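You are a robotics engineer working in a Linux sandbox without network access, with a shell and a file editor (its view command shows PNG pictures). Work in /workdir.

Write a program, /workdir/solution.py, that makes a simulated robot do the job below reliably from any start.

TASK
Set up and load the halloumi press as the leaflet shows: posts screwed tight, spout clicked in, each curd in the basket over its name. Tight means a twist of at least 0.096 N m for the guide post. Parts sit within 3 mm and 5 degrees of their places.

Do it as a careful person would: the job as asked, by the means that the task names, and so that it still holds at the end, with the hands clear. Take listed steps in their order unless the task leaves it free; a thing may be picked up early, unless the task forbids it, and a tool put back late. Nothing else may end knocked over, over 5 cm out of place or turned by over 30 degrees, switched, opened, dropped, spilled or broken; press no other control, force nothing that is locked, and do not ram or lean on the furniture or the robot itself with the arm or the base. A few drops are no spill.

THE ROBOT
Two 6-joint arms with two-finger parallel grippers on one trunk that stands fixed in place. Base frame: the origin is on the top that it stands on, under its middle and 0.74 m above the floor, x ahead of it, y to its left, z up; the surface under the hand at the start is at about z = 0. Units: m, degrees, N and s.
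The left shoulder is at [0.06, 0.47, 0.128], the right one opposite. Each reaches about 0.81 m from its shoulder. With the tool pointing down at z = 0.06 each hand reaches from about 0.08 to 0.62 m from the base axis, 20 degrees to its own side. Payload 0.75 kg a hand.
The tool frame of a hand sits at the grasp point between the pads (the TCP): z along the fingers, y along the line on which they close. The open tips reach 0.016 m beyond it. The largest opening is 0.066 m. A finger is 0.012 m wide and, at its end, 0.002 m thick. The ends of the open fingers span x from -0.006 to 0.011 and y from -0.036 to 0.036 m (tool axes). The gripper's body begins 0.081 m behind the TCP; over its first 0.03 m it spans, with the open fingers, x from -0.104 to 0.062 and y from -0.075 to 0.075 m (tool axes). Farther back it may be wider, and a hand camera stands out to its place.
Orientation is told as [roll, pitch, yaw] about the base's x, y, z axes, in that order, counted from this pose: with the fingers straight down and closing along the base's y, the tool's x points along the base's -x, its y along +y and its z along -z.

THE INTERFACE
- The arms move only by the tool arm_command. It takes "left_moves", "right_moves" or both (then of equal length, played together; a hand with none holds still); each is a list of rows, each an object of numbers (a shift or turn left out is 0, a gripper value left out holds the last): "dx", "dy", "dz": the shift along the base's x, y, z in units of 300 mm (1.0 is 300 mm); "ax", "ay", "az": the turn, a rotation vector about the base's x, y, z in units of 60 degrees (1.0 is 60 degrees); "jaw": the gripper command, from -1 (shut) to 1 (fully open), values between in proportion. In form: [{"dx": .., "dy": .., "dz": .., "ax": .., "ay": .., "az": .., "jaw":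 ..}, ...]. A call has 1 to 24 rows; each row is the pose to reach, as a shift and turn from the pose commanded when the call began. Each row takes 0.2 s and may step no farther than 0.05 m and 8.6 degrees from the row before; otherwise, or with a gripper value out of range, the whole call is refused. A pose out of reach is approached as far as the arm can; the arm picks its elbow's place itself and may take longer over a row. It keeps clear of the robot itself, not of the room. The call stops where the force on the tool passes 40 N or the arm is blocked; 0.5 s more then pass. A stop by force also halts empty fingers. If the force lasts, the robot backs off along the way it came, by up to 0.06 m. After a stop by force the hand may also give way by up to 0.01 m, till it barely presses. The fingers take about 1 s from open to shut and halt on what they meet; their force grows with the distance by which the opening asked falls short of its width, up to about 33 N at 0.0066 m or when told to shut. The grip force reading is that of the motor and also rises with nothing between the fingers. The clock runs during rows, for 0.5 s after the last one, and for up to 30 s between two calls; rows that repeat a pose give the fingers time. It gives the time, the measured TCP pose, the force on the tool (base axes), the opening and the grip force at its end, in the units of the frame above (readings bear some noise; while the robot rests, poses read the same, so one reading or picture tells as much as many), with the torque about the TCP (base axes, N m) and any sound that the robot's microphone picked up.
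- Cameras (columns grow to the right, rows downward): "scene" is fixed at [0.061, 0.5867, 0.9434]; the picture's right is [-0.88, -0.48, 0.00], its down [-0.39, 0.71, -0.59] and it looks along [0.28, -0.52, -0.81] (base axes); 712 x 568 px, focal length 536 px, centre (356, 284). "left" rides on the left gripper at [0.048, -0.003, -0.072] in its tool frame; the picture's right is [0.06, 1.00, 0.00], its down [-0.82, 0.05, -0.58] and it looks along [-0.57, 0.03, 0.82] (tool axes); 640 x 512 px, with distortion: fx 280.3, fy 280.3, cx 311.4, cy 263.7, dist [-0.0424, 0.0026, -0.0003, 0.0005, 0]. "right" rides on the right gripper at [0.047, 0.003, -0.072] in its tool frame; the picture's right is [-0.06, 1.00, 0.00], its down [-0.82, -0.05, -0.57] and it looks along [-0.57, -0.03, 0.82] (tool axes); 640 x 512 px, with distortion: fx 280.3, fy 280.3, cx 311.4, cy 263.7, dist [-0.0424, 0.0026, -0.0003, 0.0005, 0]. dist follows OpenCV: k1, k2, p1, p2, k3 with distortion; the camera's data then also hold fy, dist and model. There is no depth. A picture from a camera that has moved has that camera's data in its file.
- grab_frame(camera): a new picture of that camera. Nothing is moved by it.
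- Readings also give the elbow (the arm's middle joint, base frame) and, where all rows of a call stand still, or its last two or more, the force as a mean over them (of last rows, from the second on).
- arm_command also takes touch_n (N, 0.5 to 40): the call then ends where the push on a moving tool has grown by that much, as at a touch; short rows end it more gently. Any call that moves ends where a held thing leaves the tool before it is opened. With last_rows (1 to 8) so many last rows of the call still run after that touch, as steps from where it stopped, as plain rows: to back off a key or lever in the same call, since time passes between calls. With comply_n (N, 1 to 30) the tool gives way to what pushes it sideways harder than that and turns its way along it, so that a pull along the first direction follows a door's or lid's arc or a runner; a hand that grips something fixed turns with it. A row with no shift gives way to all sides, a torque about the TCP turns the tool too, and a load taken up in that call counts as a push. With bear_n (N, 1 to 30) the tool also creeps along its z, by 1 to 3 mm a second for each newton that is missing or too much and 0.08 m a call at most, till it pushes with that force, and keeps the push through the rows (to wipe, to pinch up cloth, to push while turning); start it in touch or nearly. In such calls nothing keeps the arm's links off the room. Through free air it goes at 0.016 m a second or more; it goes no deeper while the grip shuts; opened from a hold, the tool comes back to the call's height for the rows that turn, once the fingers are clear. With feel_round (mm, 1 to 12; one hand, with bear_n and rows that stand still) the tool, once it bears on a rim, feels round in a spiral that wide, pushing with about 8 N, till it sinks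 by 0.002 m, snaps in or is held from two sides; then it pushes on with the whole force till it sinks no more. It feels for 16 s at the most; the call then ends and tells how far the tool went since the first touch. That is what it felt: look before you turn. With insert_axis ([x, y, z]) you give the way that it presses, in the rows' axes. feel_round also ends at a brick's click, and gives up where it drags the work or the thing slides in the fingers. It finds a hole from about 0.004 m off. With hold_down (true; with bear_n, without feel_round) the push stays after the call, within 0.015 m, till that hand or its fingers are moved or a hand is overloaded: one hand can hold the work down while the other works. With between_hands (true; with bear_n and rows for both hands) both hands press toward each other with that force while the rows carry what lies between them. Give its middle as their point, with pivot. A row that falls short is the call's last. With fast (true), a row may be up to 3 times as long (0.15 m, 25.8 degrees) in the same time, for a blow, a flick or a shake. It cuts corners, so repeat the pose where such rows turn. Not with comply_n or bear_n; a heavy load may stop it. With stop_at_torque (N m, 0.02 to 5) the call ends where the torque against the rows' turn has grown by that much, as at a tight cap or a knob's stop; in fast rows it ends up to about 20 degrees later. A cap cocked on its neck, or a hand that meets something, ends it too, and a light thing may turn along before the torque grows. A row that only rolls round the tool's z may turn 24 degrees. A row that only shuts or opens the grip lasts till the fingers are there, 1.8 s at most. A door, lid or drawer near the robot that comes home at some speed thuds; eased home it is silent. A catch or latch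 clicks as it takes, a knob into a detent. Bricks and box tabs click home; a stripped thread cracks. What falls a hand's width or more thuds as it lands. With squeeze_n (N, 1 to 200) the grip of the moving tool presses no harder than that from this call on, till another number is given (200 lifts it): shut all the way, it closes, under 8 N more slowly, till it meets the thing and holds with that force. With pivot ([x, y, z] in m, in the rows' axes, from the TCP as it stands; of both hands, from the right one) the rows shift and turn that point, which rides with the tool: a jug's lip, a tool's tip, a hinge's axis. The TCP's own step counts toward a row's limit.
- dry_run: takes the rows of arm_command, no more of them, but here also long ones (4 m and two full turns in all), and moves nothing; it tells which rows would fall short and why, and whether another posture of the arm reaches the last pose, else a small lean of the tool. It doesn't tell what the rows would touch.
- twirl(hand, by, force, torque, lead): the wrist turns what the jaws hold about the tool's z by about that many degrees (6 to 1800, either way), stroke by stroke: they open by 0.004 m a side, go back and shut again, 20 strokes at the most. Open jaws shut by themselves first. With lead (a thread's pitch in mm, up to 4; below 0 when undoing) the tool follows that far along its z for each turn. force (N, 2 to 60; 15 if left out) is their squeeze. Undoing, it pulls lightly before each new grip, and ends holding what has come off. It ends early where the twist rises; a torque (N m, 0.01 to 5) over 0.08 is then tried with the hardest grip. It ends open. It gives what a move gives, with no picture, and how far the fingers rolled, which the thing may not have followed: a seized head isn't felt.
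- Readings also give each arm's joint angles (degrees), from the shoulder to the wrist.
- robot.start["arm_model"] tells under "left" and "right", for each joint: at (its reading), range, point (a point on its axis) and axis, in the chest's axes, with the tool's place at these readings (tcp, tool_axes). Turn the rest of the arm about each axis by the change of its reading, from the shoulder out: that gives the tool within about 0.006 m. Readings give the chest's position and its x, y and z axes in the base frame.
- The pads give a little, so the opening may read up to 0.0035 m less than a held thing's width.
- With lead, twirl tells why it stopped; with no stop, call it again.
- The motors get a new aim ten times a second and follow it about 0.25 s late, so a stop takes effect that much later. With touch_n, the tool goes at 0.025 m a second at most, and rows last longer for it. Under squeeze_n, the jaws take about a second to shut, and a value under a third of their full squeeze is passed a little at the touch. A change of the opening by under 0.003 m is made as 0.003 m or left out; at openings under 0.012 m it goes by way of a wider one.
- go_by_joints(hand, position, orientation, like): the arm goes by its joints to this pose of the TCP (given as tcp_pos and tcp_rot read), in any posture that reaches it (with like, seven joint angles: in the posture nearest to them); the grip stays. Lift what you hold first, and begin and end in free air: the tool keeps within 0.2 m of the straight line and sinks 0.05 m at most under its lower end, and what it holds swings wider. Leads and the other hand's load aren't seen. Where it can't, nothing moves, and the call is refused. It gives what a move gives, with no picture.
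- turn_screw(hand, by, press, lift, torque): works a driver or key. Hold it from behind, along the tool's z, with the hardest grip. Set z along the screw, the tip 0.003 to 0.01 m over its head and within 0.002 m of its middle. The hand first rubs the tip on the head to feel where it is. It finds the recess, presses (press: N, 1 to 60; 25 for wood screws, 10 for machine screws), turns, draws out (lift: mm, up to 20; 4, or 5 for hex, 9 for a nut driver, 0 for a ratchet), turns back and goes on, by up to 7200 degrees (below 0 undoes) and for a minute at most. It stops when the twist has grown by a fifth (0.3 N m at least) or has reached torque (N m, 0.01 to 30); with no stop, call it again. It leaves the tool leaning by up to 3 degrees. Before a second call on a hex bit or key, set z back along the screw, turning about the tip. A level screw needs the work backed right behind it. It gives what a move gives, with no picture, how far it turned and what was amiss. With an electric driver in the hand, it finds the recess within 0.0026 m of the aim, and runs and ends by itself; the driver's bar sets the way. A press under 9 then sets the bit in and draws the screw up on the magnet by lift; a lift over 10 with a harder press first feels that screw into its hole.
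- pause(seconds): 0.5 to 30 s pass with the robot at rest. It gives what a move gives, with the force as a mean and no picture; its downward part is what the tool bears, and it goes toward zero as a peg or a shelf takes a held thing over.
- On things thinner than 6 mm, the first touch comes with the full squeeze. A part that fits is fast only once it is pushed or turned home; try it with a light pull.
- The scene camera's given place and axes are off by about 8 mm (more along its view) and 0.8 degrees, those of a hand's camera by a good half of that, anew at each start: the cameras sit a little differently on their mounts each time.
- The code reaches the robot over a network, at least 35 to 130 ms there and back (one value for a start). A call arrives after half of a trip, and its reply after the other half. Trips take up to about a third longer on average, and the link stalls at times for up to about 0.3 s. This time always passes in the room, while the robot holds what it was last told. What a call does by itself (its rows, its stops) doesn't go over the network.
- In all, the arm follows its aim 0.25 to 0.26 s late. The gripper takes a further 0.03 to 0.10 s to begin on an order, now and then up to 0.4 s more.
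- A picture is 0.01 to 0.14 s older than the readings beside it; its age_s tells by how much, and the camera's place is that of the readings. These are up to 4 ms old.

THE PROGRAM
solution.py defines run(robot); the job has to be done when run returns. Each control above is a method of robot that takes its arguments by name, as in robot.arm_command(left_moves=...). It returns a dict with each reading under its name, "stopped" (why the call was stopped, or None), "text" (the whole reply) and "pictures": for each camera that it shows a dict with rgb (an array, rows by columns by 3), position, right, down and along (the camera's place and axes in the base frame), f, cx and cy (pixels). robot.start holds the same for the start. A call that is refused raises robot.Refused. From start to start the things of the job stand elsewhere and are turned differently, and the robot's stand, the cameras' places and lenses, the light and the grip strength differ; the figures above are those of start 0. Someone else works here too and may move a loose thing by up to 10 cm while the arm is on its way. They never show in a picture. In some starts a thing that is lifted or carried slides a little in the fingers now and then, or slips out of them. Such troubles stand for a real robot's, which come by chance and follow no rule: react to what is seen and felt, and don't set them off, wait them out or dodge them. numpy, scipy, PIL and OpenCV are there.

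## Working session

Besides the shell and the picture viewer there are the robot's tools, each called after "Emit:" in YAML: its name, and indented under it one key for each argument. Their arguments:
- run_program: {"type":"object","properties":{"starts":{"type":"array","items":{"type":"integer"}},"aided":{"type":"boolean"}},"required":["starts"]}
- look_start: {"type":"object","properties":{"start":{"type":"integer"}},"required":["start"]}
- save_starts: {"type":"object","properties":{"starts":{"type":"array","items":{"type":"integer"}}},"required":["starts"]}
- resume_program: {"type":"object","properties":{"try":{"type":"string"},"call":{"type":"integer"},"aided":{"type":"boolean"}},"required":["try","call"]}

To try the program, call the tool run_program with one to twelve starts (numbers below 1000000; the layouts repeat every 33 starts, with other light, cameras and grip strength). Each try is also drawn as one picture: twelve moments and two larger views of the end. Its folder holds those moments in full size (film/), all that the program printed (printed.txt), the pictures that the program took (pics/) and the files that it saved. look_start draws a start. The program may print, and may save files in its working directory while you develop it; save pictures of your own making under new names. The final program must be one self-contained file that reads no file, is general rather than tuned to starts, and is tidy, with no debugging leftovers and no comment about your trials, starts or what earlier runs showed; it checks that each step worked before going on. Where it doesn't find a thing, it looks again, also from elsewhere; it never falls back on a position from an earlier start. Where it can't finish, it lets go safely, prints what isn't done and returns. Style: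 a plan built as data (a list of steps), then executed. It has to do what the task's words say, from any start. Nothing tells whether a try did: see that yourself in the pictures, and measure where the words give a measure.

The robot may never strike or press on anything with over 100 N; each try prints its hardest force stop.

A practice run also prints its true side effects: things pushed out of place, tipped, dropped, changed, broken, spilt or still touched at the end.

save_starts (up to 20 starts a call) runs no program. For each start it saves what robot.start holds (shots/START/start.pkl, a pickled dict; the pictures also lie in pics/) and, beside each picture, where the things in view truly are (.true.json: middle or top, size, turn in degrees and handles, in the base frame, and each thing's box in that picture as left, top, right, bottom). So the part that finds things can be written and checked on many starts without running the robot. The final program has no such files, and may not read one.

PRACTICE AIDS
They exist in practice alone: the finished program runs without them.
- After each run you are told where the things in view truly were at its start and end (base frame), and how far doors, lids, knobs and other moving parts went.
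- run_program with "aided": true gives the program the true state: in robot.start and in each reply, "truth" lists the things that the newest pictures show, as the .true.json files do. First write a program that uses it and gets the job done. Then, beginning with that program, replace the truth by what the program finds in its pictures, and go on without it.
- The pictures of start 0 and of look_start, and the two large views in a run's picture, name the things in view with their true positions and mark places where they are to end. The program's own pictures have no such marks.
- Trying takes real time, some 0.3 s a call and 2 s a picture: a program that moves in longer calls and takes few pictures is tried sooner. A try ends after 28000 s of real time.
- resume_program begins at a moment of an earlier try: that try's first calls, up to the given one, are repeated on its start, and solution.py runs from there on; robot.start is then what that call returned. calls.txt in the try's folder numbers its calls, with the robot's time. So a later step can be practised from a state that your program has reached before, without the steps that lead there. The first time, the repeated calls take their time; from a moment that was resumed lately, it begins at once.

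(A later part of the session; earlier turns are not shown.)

View /workdir/v/scenes0.png

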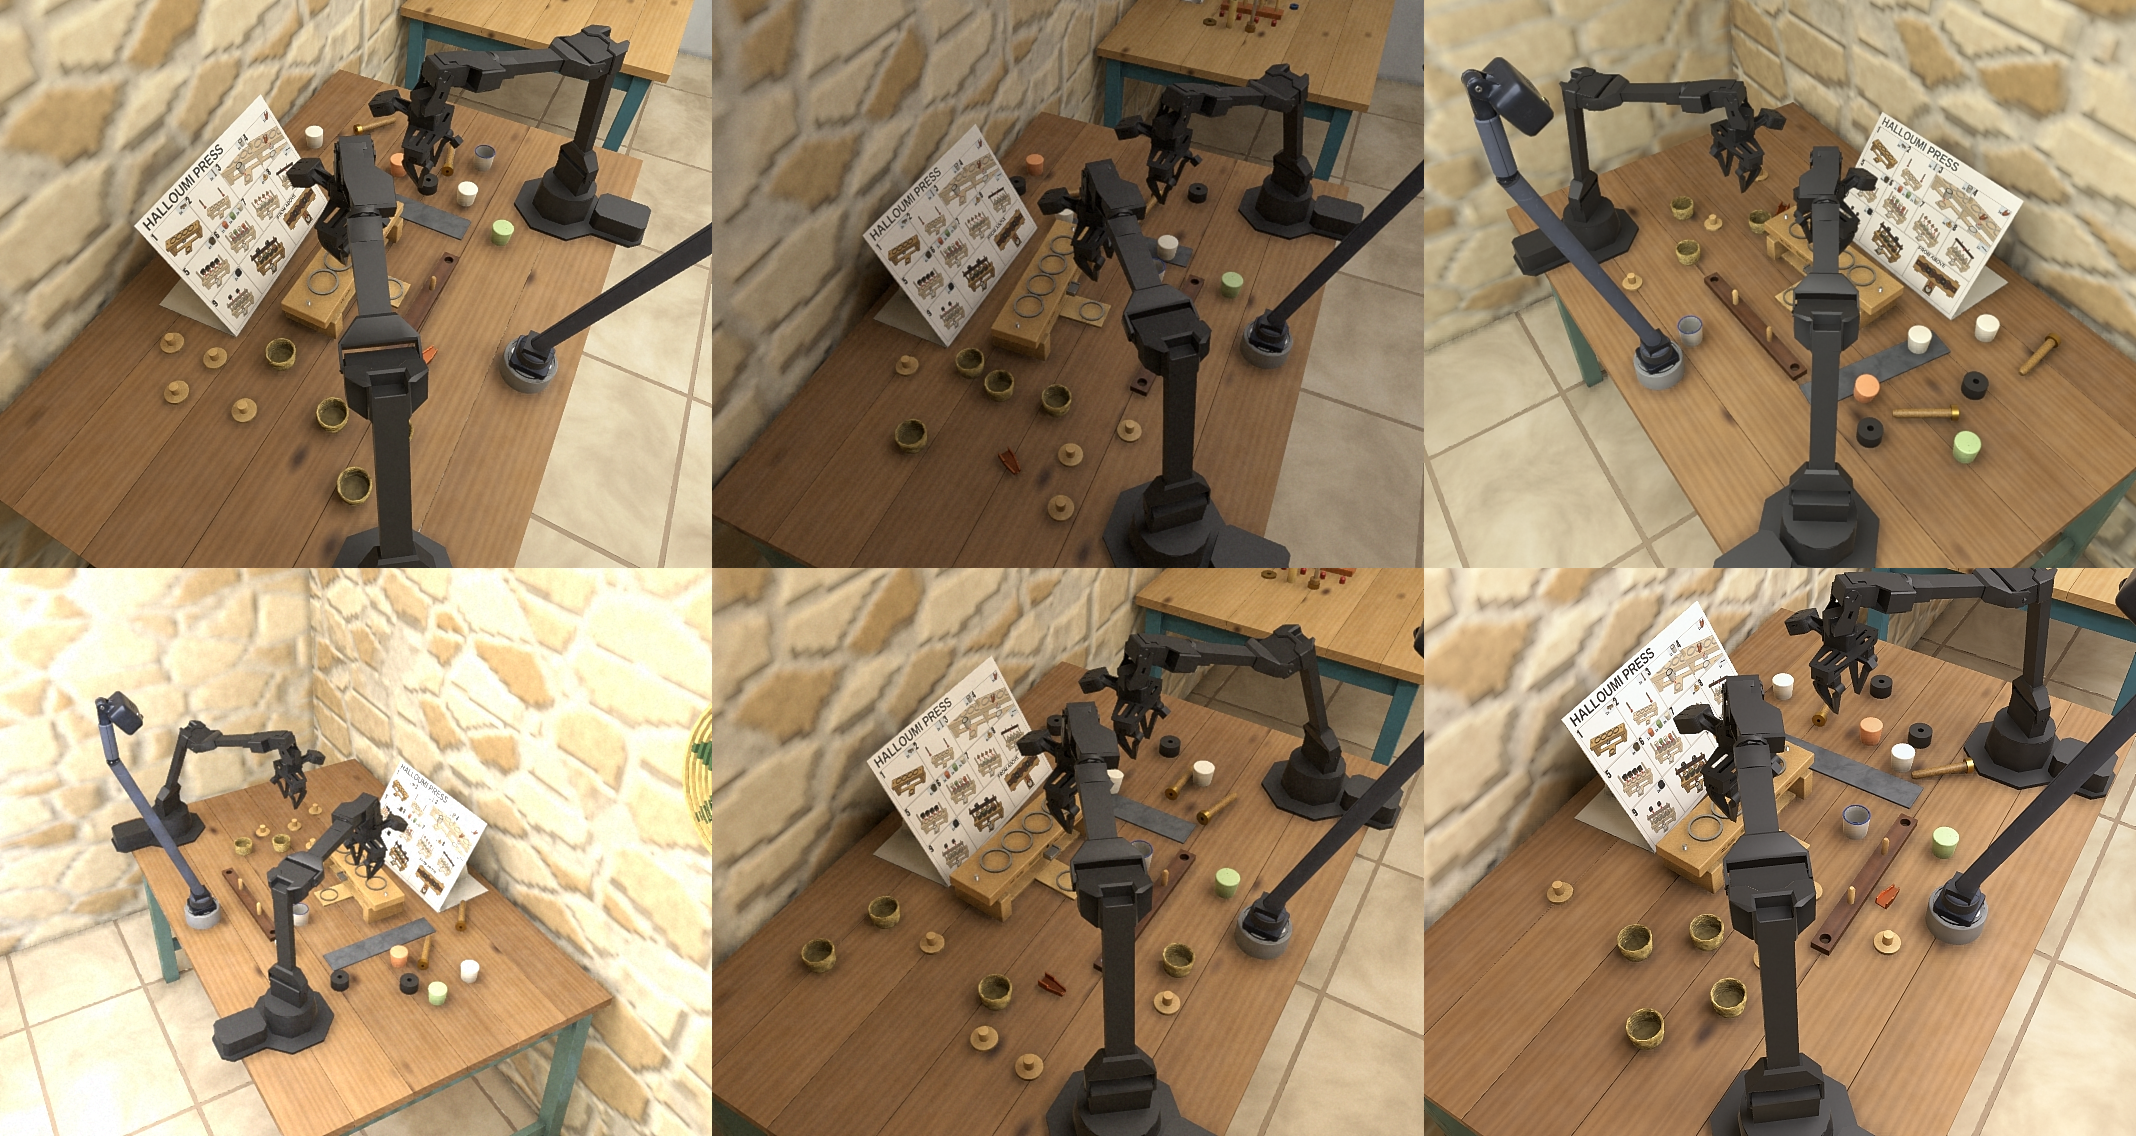

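View /workdir/v/leaf.png

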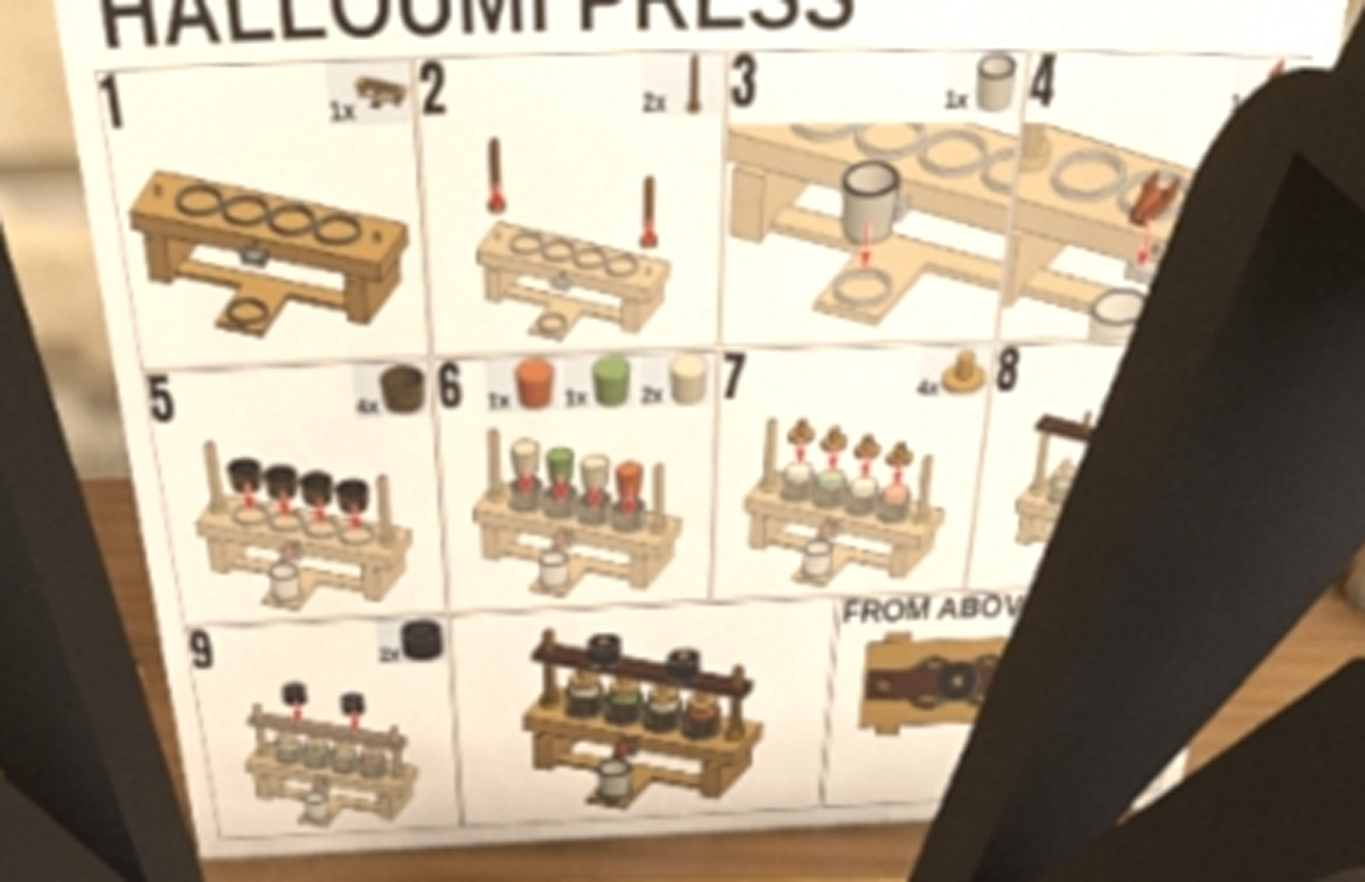

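View /workdir/v/scenes1.png

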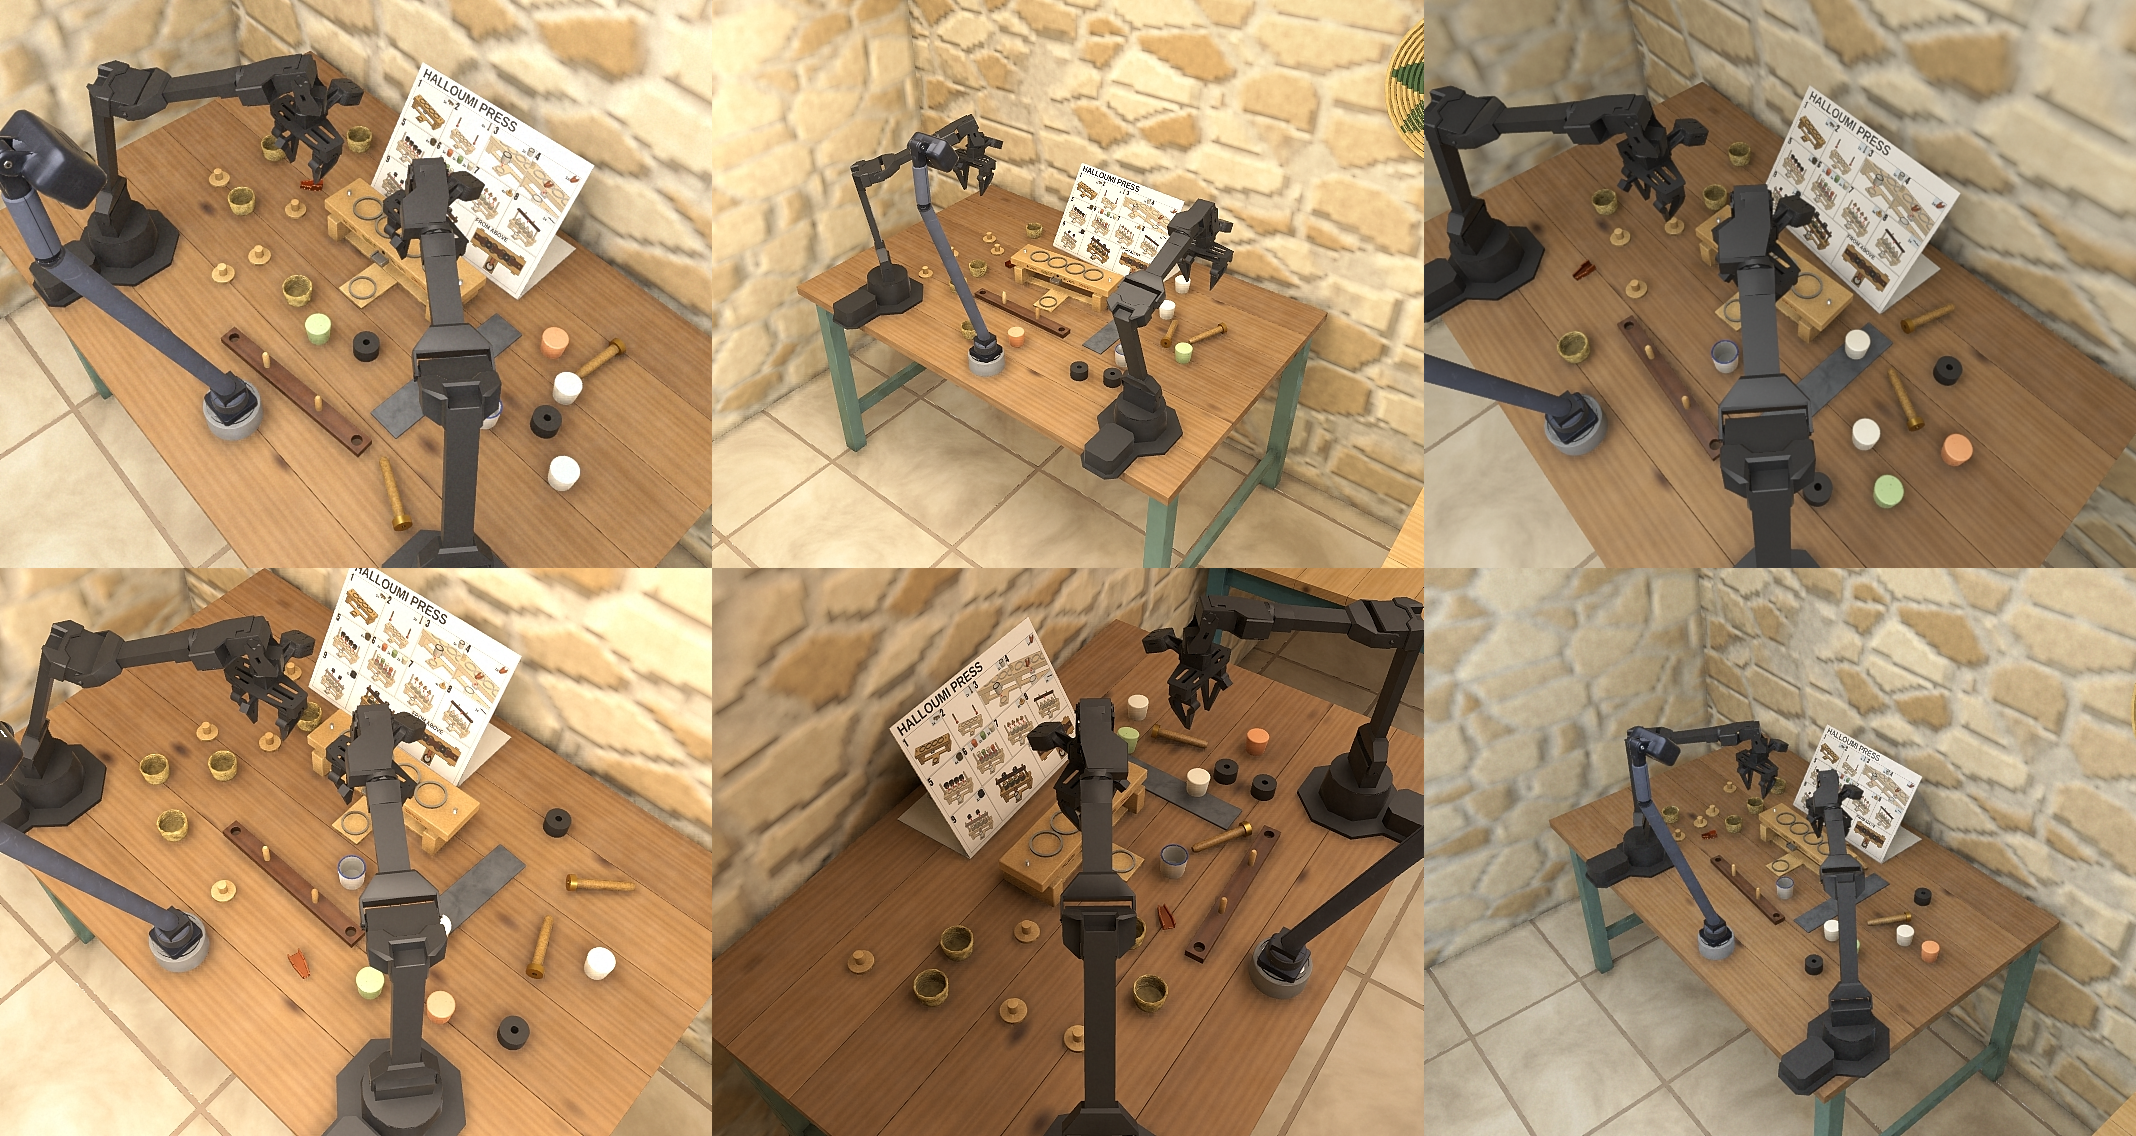

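```bash
cd /workdir; python3 -c "
import json,glob,pickle,numpy as np
for s in range(33):
    d=pickle.load(open(f'shots/{s}/start.pkl','rb'))
    T={}
    for c in ['scene','left','right']:
        for t in json.load(open(f'shots/{s}/pics/000_{c}.true.json'))['things']:
            T[(t['name'],tuple(t['centre']))]=t
    b=[t for t in T.values() if t['name']=='draining board']
    be=[t for t in T.values() if t['name']=='press beam']
    sc=d['scene']
    print(s,'scene',sc['position'],sc['f'],sc['rgb'].shape[:2],'hand f',d['left']['f'],d['right']['f'],d['left']['rgb'].shape[:2],'board',b and (b[0]['centre'],b[0]['yaw']),'beam',be and (be[0]['centre'],be[0]['yaw']), d['arm_model']['left']['point'][0], d['chest position'], sorted(set(k[0] for k in T)-{'draining board','press beam','chilli curd','plain curd','mint curd','curd follower','rush basket','whey cup','press weight'}))
    print('     tilted',[(t['name'],t['centre'],t['tilt']) for t in T.values() if t['tilt']>0 or t['foot_top_z'][0]>0])
"
```

```text
Traceback (most recent call last):
  File "<string>", line 11, in <module>
    sc=d['scene']
       ~^^^^^^^^^
KeyError: 'scene'
```

```bash
cd /workdir; python3 -c "
import json,glob,pickle,numpy as np
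for s in range(33):
    d=pickle.load(open(f'shots/{s}/start.pkl','rb'))
    P=d['pictures']
    T={}
    for c in ['scene','left','right']:
        for t in json.load(open(f'shots/{s}/pics/000_{c}.true.json'))['things']:
            T[(t['name'],tuple(t['centre']))]=t
    b=[t for t in T.values() if t['name']=='draining board']
    be=[t for t in T.values() if t['name']=='press beam']
    sc=P['scene']
    print(s,'sc',sc['position'].round(2),sc['f'],'hf',P['left']['f'],P['right']['f'],'board',b and (b[0]['centre'][:2],b[0]['yaw']),'beam',be and (be[0]['centre'][:2],be[0]['yaw']), d['arm_model']['left']['point'][0][:2], sorted(set(k[0] for k in T)-{'draining board','press beam','chilli curd','plain curd','mint curd','curd follower','rush basket','whey cup','press weight'}), [(t['name'][:8],t['tilt']) for t in T.values() if t['tilt']>0])
"
```

```text
0 sc [0.06 0.59 0.94] 535.7 hf 280.3 280.3 board ([0.38, -0.047], -90.0) beam ([0.238, -0.02], -92.0) [0.06, 0.47] [] []
1 sc [0.02 0.96 1.11] 669.3 hf 280.3 280.3 board ([0.437, 0.057], -87.0) beam ([0.196, 0.036], -93.0) [0.06, 0.47] [] []
2 sc [-0.29 -0.89  1.17] 699.9 hf 280.3 280.3 board ([0.412, 0.011], -85.0) beam ([0.225, -0.004], -89.0) [0.06, 0.47] [] [('chilli c', 13)]
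3 sc [-0.44 -1.7   1.52] 780.3 hf 280.3 280.3 board ([0.428, -0.093], -91.0) beam ([0.142, -0.011], 92.0) [0.06, 0.47] [] []
4 sc [-0.15  0.98  1.16] 778.3 hf 280.3 280.3 board ([0.447, 0.06], -95.0) beam ([0.215, 0.048], -92.0) [0.06, 0.47] [] [('plain cu', 17)]
5 sc [-0.17  0.84  1.11] 780.3 hf 280.3 280.3 board ([0.402, 0.007], -94.0) beam ([0.17, 0.0], -90.0) [0.06, 0.47] [] []
6 sc [-0.25 -0.63  1.21] 763.8 hf 280.3 280.3 board ([0.42, 0.059], -89.0) beam ([0.109, -0.029], -84.0) [0.06, 0.47] [] []
7 sc [-1.19 -1.22  1.41] 780.3 hf 280.3 280.3 board ([0.397, 0.057], -84.0) beam ([0.24, 0.083], -89.0) [0.06, 0.47] [] []
8 sc [ 0.02 -0.52  0.97] 543.1 hf 280.3 280.3 board ([0.441, 0.004], -85.0) beam ([0.174, -0.039], -95.0) [0.06, 0.47] [] []
9 sc [-0.24 -0.65  1.31] 780.3 hf 280.3 280.3 board ([0.472, -0.051], -89.0) beam ([0.228, -0.052], -91.0) [0.06, 0.47] [] []
10 sc [-0.13  0.8   1.2 ] 780.3 hf 280.3 280.3 board ([0.424, -0.049], -90.0) beam ([0.145, -0.117], 93.0) [0.06, 0.47] [] [('mint cur', 12)]
11 sc [-0.83 -1.28  1.57] 780.3 hf 280.3 280.3 board ([0.421, 0.15], -90.0) beam ([0.209, 0.137], -94.0) [0.06, 0.47] [] []
12 sc [-0.25 -0.9   1.09] 780.3 hf 280.3 280.3 board ([0.428, -0.004], -90.0) beam ([0.098, -0.024], 96.0) [0.06, 0.47] [] []
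13 sc [-0.45 -1.13  1.31] 780.3 hf 280.3 280.3 board ([0.457, 0.063], -91.0) beam ([0.142, -0.014], 110.0) [0.06, 0.47] [] [('plain cu', 15)]
14 sc [-0.37 -1.06  1.56] 780.3 hf 280.3 280.3 board ([0.427, -0.045], -86.0) beam ([0.118, -0.042], -81.0) [0.06, 0.47] [] []
15 sc [-0.32 -0.97  1.46] 780.3 hf 280.3 280.3 board ([0.42, -0.05], -90.0) beam ([0.125, -0.088], -85.0) [0.06, 0.47] [] []
16 sc [-0.24 -0.7   1.34] 751.2 hf 280.3 280.3 board ([0.404, -0.056], -88.0) beam ([0.243, -0.051], -90.0) [0.06, 0.47] [] []
17 sc [-0.01  0.58  1.04] 606.3 hf 280.3 280.3 board ([0.453, 0.047], -94.0) beam ([0.167, 0.169], 102.0) [0.06, 0.47] [] []
18 sc [-0.5   1.    1.48] 780.3 hf 280.3 280.3 board ([0.421, 0.05], -90.0) beam ([0.153, 0.083], -85.0) [0.06, 0.47] [] [('plain cu', 15)]
19 sc [-0.26 -0.64  1.26] 780.3 hf 280.3 280.3 board ([0.398, 0.054], -85.0) beam ([0.218, 0.061], -88.0) [0.06, 0.47] [] []
20 sc [0.11 0.47 1.05] 572.4 hf 280.3 280.3 board ([0.42, -0.05], -90.0) beam ([0.25, -0.053], -96.0) [0.06, 0.47] [] []
21 sc [-0.14 -0.88  1.21] 737.5 hf 280.3 280.3 board ([0.459, -0.028], -93.0) beam ([0.22, -0.05], -90.0) [0.06, 0.47] [] []
22 sc [-0.07  0.88  1.18] 780.3 hf 280.3 280.3 board ([0.458, -0.052], -88.0) beam ([0.205, -0.056], 81.0) [0.06, 0.47] [] [('plain cu', 14), ('chilli c', 10)]
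23 sc [-0.1   0.79  0.73] 652.7 hf 280.3 280.3 board ([0.336, -0.01], -91.0) beam ([0.12, 0.0], -90.0) [0.06, 0.47] [] []
24 sc [-0.37  0.78  1.07] 780.3 hf 280.3 280.3 board ([0.448, 0.012], -86.0) beam ([0.215, 0.016], -88.0) [0.06, 0.47] [] [('plain cu', 19)]
25 sc [0.03 0.54 1.  ] 574.3 hf 280.3 280.3 board ([0.461, 0.053], -87.0) beam ([0.21, 0.087], -91.0) [0.06, 0.47] [] []
26 sc [-0.32 -0.75  1.09] 780.3 hf 280.3 280.3 board ([0.421, 0.05], -90.0) beam ([0.117, 0.06], -87.0) [0.06, 0.47] [] []
27 sc [-0.17 -0.58  1.23] 772.0 hf 280.3 280.3 board ([0.431, 0.091], -90.0) beam ([0.196, 0.109], -93.0) [0.06, 0.47] [] []
28 sc [-0.1  -0.7   1.25] 774.0 hf 280.3 280.3 board ([0.444, 0.067], -91.0) beam ([0.261, 0.086], -104.0) [0.06, 0.47] [] []
29 sc [-0.5  -0.98  1.51] 780.3 hf 280.3 280.3 board ([0.371, 0.0], -90.0) beam ([0.091, -0.023], 86.0) [0.06, 0.47] [] []
30 sc [0.19 0.85 0.68] 607.0 hf 280.3 280.3 board ([0.439, 0.049], -89.0) beam ([0.22, 0.05], -90.0) [0.06, 0.47] [] []
31 sc [-0.16  0.75  1.33] 780.3 hf 280.3 280.3 board ([0.421, 0.0], -90.0) beam ([0.225, 0.012], -89.0) [0.06, 0.47] [] []
32 sc [-0.36 -0.88  1.55] 780.3 hf 280.3 280.3 board ([0.38, -0.039], 94.0) beam ([0.22, -0.05], -90.0) [0.06, 0.47] [] []
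```

```bash
cd /workdir; cat > solution.py <<'EOF'
import numpy as np, time, os, pickle, cv2
from scipy.spatial.transform import Rotation as Rot
R0=np.diag([-1.,1,-1])
def rot(rpy): return Rot.from_euler('xyz',rpy,degrees=True).as_matrix()@R0
class B:
    def __init__(s,robot): s.r=robot; s.last=robot.start; s.log=[]
    def pose(s,h): return np.array(s.last[h+'_tcp_pos']),rot(s.last[h+'_tcp_rot'])
    def go(s,h,p,rpy,jaw=None):
        p0,Ra=s.pose(h); R=rot(rpy)
        d=np.array(p)-p0; w=np.degrees(Rot.from_matrix(R@Ra.T).as_rotvec())
        n=int(max(1,np.ceil(np.linalg.norm(d)/0.04),np.ceil(np.linalg.norm(w)/8)))
        rows=[dict(zip(['dx','dy','dz','ax','ay','az'],map(float,np.r_[d/0.3,w/60]*(i+1)/n))) for i in range(n)]
        if jaw is not None: rows[0]['jaw']=jaw
        t=time.time()
        s.last=s.r.arm_command(**{h+'_moves':rows})
        print('go',h,p,rpy,'->',s.last[h+'_tcp_pos'],s.last[h+'_tcp_rot'],s.last['stopped'],list(s.last.get('pictures',{})),round(time.time()-t,2))
    def snap(s,c,name):
        t=time.time()
        r=s.r.grab_frame(camera=c)
        p=r['pictures'][c]
        cv2.imwrite(name+'.png',p['rgb'][...,::-1])
        s.log.append((name,dict(s.last),r))
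        print('snap',round(time.time()-t,2),list(r))
def run(robot):
    print(os.getcwd(),os.cpu_count())
    b=B(robot)
    print(list(robot.start))
    b.go('left',[0.25,0.4,0.25],[0,0,0])
    print(b.last['text']); print(list(b.last))
    b.snap('left','l0')
    b.go('right',[0.36,-0.05,0.22],[0,-25,0]); b.snap('right','leaf0')
    b.go('right',[0.46,-0.14,0.22],[0,-25,0]); b.snap('right','leaf1')
    b.go('right',[0.46,0.0,0.22],[0,-25,0]); b.snap('right','leaf2')
    b.go('right',[0.46,-0.14,0.16],[0,-25,0]); b.snap('right','leaf3')
    b.go('right',[0.28,-0.05,0.2],[0,0,0]); b.snap('right','front0')
    b.go('right',[0.28,-0.05,0.1],[0,-20,0]); b.snap('right','front1')
    b.go('right',[0.35,-0.05,0.12],[0,0,0]); b.snap('right','front2')
    b.go('right',[0.35,-0.05,0.2],[0,20,0]); b.snap('right','front3')
    b.go('right',[0.42,-0.2,0.13],[0,0,0]); b.snap('right','stud')
    b.go('right',[0.33,-0.46,0.2],[0,0,0]); b.snap('right','r1')
    b.go('right',[0.33,-0.46,0.08],[0,0,0]); b.snap('right','r2')
    b.go('right',[0.3,-0.4,0.25],[0,0,0])
    b.go('left',[0.15,0.14,0.2],[0,0,0]); b.snap('left','l1')
    b.go('left',[0.15,0.14,0.1],[0,0,0]); b.snap('left','l2')
    b.go('left',[0.3,0.4,0.25],[0,0,0]); b.snap('scene','s1')
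    print(robot.dry_run(left_moves=[dict(dx=2.0)])['text'])
    pickle.dump(b.log,open('log.pkl','wb'))
EOF
```

```text
(no output)
```

Emit:
run_program:
  starts: [0]
  aided: true

```text
start 0: the program ran to its end; ended at 29 s after 32 calls; force stops 0; side effects: none; picture: runs/004_start0/film.png
truly, at the start (base frame, m): draining board middle [0.38, -0.047, 0.048], turned -90.0 degrees; whey cup middle [0.281, -0.529, 0.023], turned 87.0 degrees; rush basket middle [0.28, 0.264, 0.018], turned 64.0 degrees; plain curd middle [0.272, -0.384, 0.022], turned 71.0 degrees; curd follower middle [0.547, 0.263, 0.015], turned 32.0 degrees; rush basket middle [0.165, 0.239, 0.018], turned 116.0 degrees; mint curd middle [0.156, -0.302, 0.022], turned -140.0 degrees; curd follower middle [0.433, 0.327, 0.015], turned -145.0 degrees; rush basket middle [0.187, 0.356, 0.018], turned -160.0 degrees; plain curd middle [0.711, -0.398, 0.022], turned -105.0 degrees; curd follower middle [0.644, 0.276, 0.015], turned -104.0 degrees; rush basket middle [0.43, 0.202, 0.018], turned 147.0 degrees; chilli curd middle [0.462, -0.403, 0.022], turned -178.0 degrees; curd follower middle [0.567, 0.356, 0.015], turned -12.0 degrees; press beam middle [0.238, -0.02, 0.028], turned -92.0 degrees; press weight middle [0.46, -0.502, 0.015], turned 145.0 degrees
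truly, at the end (base frame, m): draining board middle [0.38, -0.047, 0.048], turned -90.0 degrees; whey cup middle [0.281, -0.529, 0.023], turned 87.0 degrees; rush basket middle [0.28, 0.264, 0.018], turned 64.0 degrees; plain curd middle [0.272, -0.384, 0.022], turned 71.0 degrees; curd follower middle [0.547, 0.263, 0.015], turned 32.0 degrees; rush basket middle [0.165, 0.239, 0.018], turned 116.0 degrees; mint curd middle [0.156, -0.302, 0.022], turned -140.0 degrees; curd follower middle [0.433, 0.327, 0.015], turned -145.0 degrees; rush basket middle [0.187, 0.356, 0.018], turned -160.0 degrees; plain curd middle [0.711, -0.398, 0.022], turned -105.0 degrees; curd follower middle [0.644, 0.276, 0.015], turned -104.0 degrees; rush basket middle [0.43, 0.202, 0.018], turned 147.0 degrees; chilli curd middle [0.462, -0.403, 0.022], turned -178.0 degrees; curd follower middle [0.567, 0.356, 0.015], turned -12.0 degrees; press beam middle [0.238, -0.02, 0.028], turned -92.0 degrees; press weight middle [0.46, -0.502, 0.015], turned 145.0 degrees
ped', 'text', 'taken', 'truth', 'pictures']
go right [0.36, -0.05, 0.22] [0, -25, 0] -> [0.3579, -0.0538, 0.2158] [-0.6, -24.5, 1.1] None [] 0.66
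snap 0.62 ['stopped', 'text', 'taken', 'truth', 'pictures']
go right [0.46, -0.14, 0.22] [0, -25, 0] -> [0.4623, -0.1349, 0.2136] [-0.2, -24.5, -0.7] None [] 0.64
snap 0.62 ['stopped', 'text', 'taken', 'truth', 'pictures']
go right [0.46, 0.0, 0.22] [0, -25, 0] -> [0.4612, -0.0292, 0.2273] [1.4, -26.0, -0.6] None [] 0.69
snap 0.53 ['stopped', 'text', 'taken', 'truth', 'pictures']
go right [0.46, -0.14, 0.16] [0, -25, 0] -> [0.4577, -0.1389, 0.1509] [-1.1, -24.5, 0.7] None [] 0.85
snap 0.57 ['stopped', 'text', 'taken', 'truth', 'pictures']
go right [0.28, -0.05, 0.2] [0, 0, 0] -> [0.2807, -0.0554, 0.2088] [0.0, -1.1, -0.4] None [] 0.97
snap 0.72 ['stopped', 'text', 'taken', 'truth', 'pictures']
go right [0.28, -0.05, 0.1] [0, -20, 0] -> [0.2794, -0.048, 0.1036] [0.4, -19.3, 0.4] None [] 0.69
snap 0.58 ['stopped', 'text', 'taken', 'truth', 'pictures']
go right [0.35, -0.05, 0.12] [0, 0, 0] -> [0.3489, -0.0525, 0.1146] [-0.6, -0.7, -1.0] None [] 0.65
snap 0.61 ['stopped', 'text', 'taken', 'truth', 'pictures']
go right [0.35, -0.05, 0.2] [0, 20, 0] -> [0.349, -0.0458, 0.1917] [0.5, 18.0, 0.5] None [] 0.69
snap 0.6 ['stopped', 'text', 'taken', 'truth', 'pictures']
go right [0.42, -0.2, 0.13] [0, 0, 0] -> [0.4204, -0.2013, 0.1256] [0.0, 0.9, -0.3] None [] 0.91
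snap 0.68 ['stopped', 'text', 'taken', 'truth', 'pictures']
go right [0.33, -0.46, 0.2] [0, 0, 0] -> [0.3338, -0.4581, 0.2094] [1.0, -0.6, 0.0] None [] 1.12
snap 0.56 ['stopped', 'text', 'taken', 'truth', 'pictures']
go right [0.33, -0.46, 0.08] [0, 0, 0] -> [0.3268, -0.4616, 0.0843] [0.4, -0.6, 0.1] None [] 0.72
snap 0.55 ['stopped', 'text', 'taken', 'truth', 'pictures']
go right [0.3, -0.4, 0.25] [0, 0, 0] -> [0.2992, -0.4033, 0.2399] [-0.6, 1.4, -0.1] None [] 0.8
go left [0.15, 0.14, 0.2] [0, 0, 0] -> [0.1504, 0.1447, 0.1953] [0.8, -0.3, -0.1] None [] 1.13
snap 0.6 ['stopped', 'text', 'taken', 'truth', 'pictures']
go left [0.15, 0.14, 0.1] [0, 0, 0] -> [0.1517, 0.1364, 0.1057] [-0.7, -0.4, 0.2] None [] 0.64
snap 0.58 ['stopped', 'text', 'taken', 'truth', 'pictures']
go left [0.3, 0.4, 0.25] [0, 0, 0] -> [0.2952, 0.3982, 0.246] [-0.1, 1.2, 0.3] None [] 1.2
snap 0.66 ['stopped', 'text', 'taken', 'truth', 'pictures']
left hand would fall short: row 1 (row 1: the arm is stretched; short by 0.331 m and 0.0 degrees; no clear posture reaches the last pose from here)
```

```bash
cd /workdir; ls -R runs/004_start0 | head -90; head -c 3000 runs/004_start0/printed.txt; cat runs/004_start0/calls.txt | cut -c1-200 | head -8
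```

```text
runs/004_start0:
calls.txt
film
film.png
front0.png
front1.png
front2.png
front3.png
l0.png
l1.png
l2.png
leaf0.png
leaf1.png
leaf2.png
leaf3.png
log.pkl
pics
printed.txt
r1.png
r2.png
s1.png
solution.py
stud.png

runs/004_start0/film:
00_0s.png
01_6s.png
02_6s.png
03_11s.png
04_17s.png
05_17s.png
06_23s.png
07_23s.png
08_29s.png
09_29s.png
10_29s.png
11_29s.png

runs/004_start0/pics:
000_left.json
000_left.png
000_right.json
000_right.png
000_scene.json
000_scene.png
002_left.json
002_left.png
004_right.json
004_right.png
007_right.json
007_right.png
009_right.json
009_right.png
011_right.json
011_right.png
014_right.json
014_right.png
016_right.json
016_right.png
018_right.json
018_right.png
020_right.json
020_right.png
023_right.json
023_right.png
025_right.json
025_right.png
027_right.json
027_right.png
031_left.json
031_left.png
033_left.json
033_left.png
036_scene.json
036_scene.png
/workdir/runs/004_start0 2
['stopped', 'text', 'time', 'left_tcp_pos', 'left_tcp_rot', 'left_wrist_force', 'left_moment', 'left_gripper_width', 'left_finger_force', 'left_joint angles', 'left_elbow', 'right_tcp_pos', 'right_tcp_rot', 'right_wrist_force', 'right_moment', 'right_gripper_width', 'right_finger_force', 'right_joint angles', 'right_elbow', 'chest position', 'chest axes', 'truth', 'pictures', 'arm_model']
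go left [0.25, 0.4, 0.25] [0, 0, 0] -> [0.2502, 0.4006, 0.2592] [-0.6, -0.4, 0.0] None [] 1.11
time: 2.4
left_tcp_pos: [0.2502, 0.4006, 0.2592]
left_tcp_rot: [-0.6, -0.4, 0.0]
left_wrist_force: [3.3, -1.5, 3.2]
left_moment: [0.02, -0.1, 0.08]
left_gripper_width: 0.0659
left_finger_force: 0.0
left_joint angles: [19.6, -29.7, 0.0, 111.9, 0.4, 97.2, 19.7]
left_elbow: [-0.031, 0.502, 0.4179]
right_tcp_pos: [0.3121, -0.1645, 0.2575]
right_tcp_rot: [-1.0, 0.9, 0.4]
right_wrist_force: [-0.8, -0.6, -1.2]
right_moment: [0.06, -0.08, -0.04]
right_gripper_width: 0.0659
right_finger_force: 0.1
right_joint angles: [50.4, 8.6, 0.0, 73.4, 0.1, 99.3, 50.0]
right_elbow: [0.1261, -0.39, 0.416]
left joints allow a turn about the tool's z of: [190.0, -150.0]
chest position: [-0.0001, 0.0, 0.1281]
chest axes: [[1.0, 0.0, 0.0], [0.0, 1.0, 0.0], [0.0, 0.0, 1.0]]
['stopped', 'text', 'time', 'left_tcp_pos', 'left_tcp_rot', 'left_wrist_force', 'left_moment', 'left_gripper_width', 'left_finger_force', 'left_joint angles', 'left_elbow', 'right_tcp_pos', 'right_tcp_rot', 'right_wrist_force', 'right_moment', 'right_gripper_width', 'right_finger_force', 'right_joint angles', 'right_elbow', "left joints allow a turn about the tool's z of", 'chest position', 'chest axes', 'truth', 'pictures']
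snap 0.67 ['stopped', 'text', 'taken', 'truth', 'pictures']
go right [0.36, -0.05, 0.22] [0, -25, 0] -> [0.3579, -0.0538, 0.2158] [-0.6, -24.5, 1.1] None [] 0.66
snap 0.62 ['stopped', 'text', 'taken', 'truth', 'pictures']
go right [0.46, -0.14, 0.22] [0, -25, 0] -> [0.4623, -0.1349, 0.2136] [-0.2, -24.5, -0.7] None [] 0.64
snap 0.62 ['stopped', 'text', 'taken', 'truth', 'pictures']
go right [0.46, 0.0, 0.22] [0, -25, 0] -> [0.4612, -0.0292, 0.2273] [1.4, -26.0, -0.6] None [] 0.69
snap 0.53 ['stopped', 'text', 'taken', 'truth', 'pictures']
go right [0.46, -0.14, 0.16] [0, -25, 0] -> [0.4577, -0.1389, 0.1509] [-1.1, -24.5, 0.7] None [] 0.85
snap 0.57 ['stopped', 'text', 'taken', 'truth', 'pictures']
go right [0.28, -0.05, 0.2] [0, 0, 0] -> [0.2807, -0.0554, 0.2088] [0.0, -1.1, -0.4] None [] 0.97
snap 0.72 ['stopped', 'text', 'taken', 'truth', 'pictures']
go right [0.28, -0.05, 0.1] [0, -20, 0] -> [0.2794, -0.048, 0.1036] [0.4, -19.3, 0.4] None [] 0.69
snap 0.58 ['stopped', 'text', 'taken', 'truth', 'pictures']
go right [0.35, -0.05, 0.12] [0, 0, 0] -> [0.3489, -0.0525, 0.1146] [-0.6, -0.7, -1.0] None [] 0.65
snap 0.61 ['stopped', 'text', 'taken', 'truth', 'pictures']
go right [0.35, -0.05, 0.2] [0, 20, 0] -> [0.349, -0.0458, 0.1917] [0.5, 18.0, 0.5] None [] 0.69
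snap 0.6 ['stopped'1 2.4 s arm_command
2 2.5 s grab_frame
3 4.0 s arm_command
4 4.1 s grab_frame
5 5.6 s arm_command
6 5.7 s grab_frame
7 7.2 s arm_command
8 7.3 s grab_frame
```

```bash
cd /workdir; cat > mont.py <<'EOF'
import sys, cv2, numpy as np
def mont(files,out,cols=3,scale=1.0,rot=False,label=True):
    ims=[]
    for f in files:
        im=cv2.imread(f) if isinstance(f,str) else f
        if rot: im=cv2.rotate(im,cv2.ROTATE_180)
        if scale!=1: im=cv2.resize(im,None,fx=scale,fy=scale,interpolation=cv2.INTER_CUBIC if scale>1 else cv2.INTER_AREA)
        if label and isinstance(f,str):
            cv2.putText(im,f.split('/')[-1][:-4],(4,16),0,0.55,(0,0,0),3); cv2.putText(im,f.split('/')[-1][:-4],(4,16),0,0.55,(255,255,0),1)
        ims.append(im)
    H=max(i.shape[0] for i in ims); W=max(i.shape[1] for i in ims)
    rows=(len(ims)+cols-1)//cols
    m=np.zeros((rows*H,min(cols,len(ims))*W,3),np.uint8)
    for k,i in enumerate(ims): m[k//cols*H:k//cols*H+i.shape[0],k%cols*W:k%cols*W+i.shape[1]]=i
    cv2.imwrite(out,m)
if __name__=='__main__':
    a=sys.argv
    mont(a[5:],a[1],int(a[2]),float(a[3]),a[4]=='1')
EOF
cd runs/004_start0; python3 ../../mont.py ../../v/a.png 2 1.5 1 leaf[0-3].png;  python3 ../../mont.py ../../v/b.png 3 1 1 front*.png stud.png r1.png r2.png l1.png l2.png
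```

```text
(no output)
```

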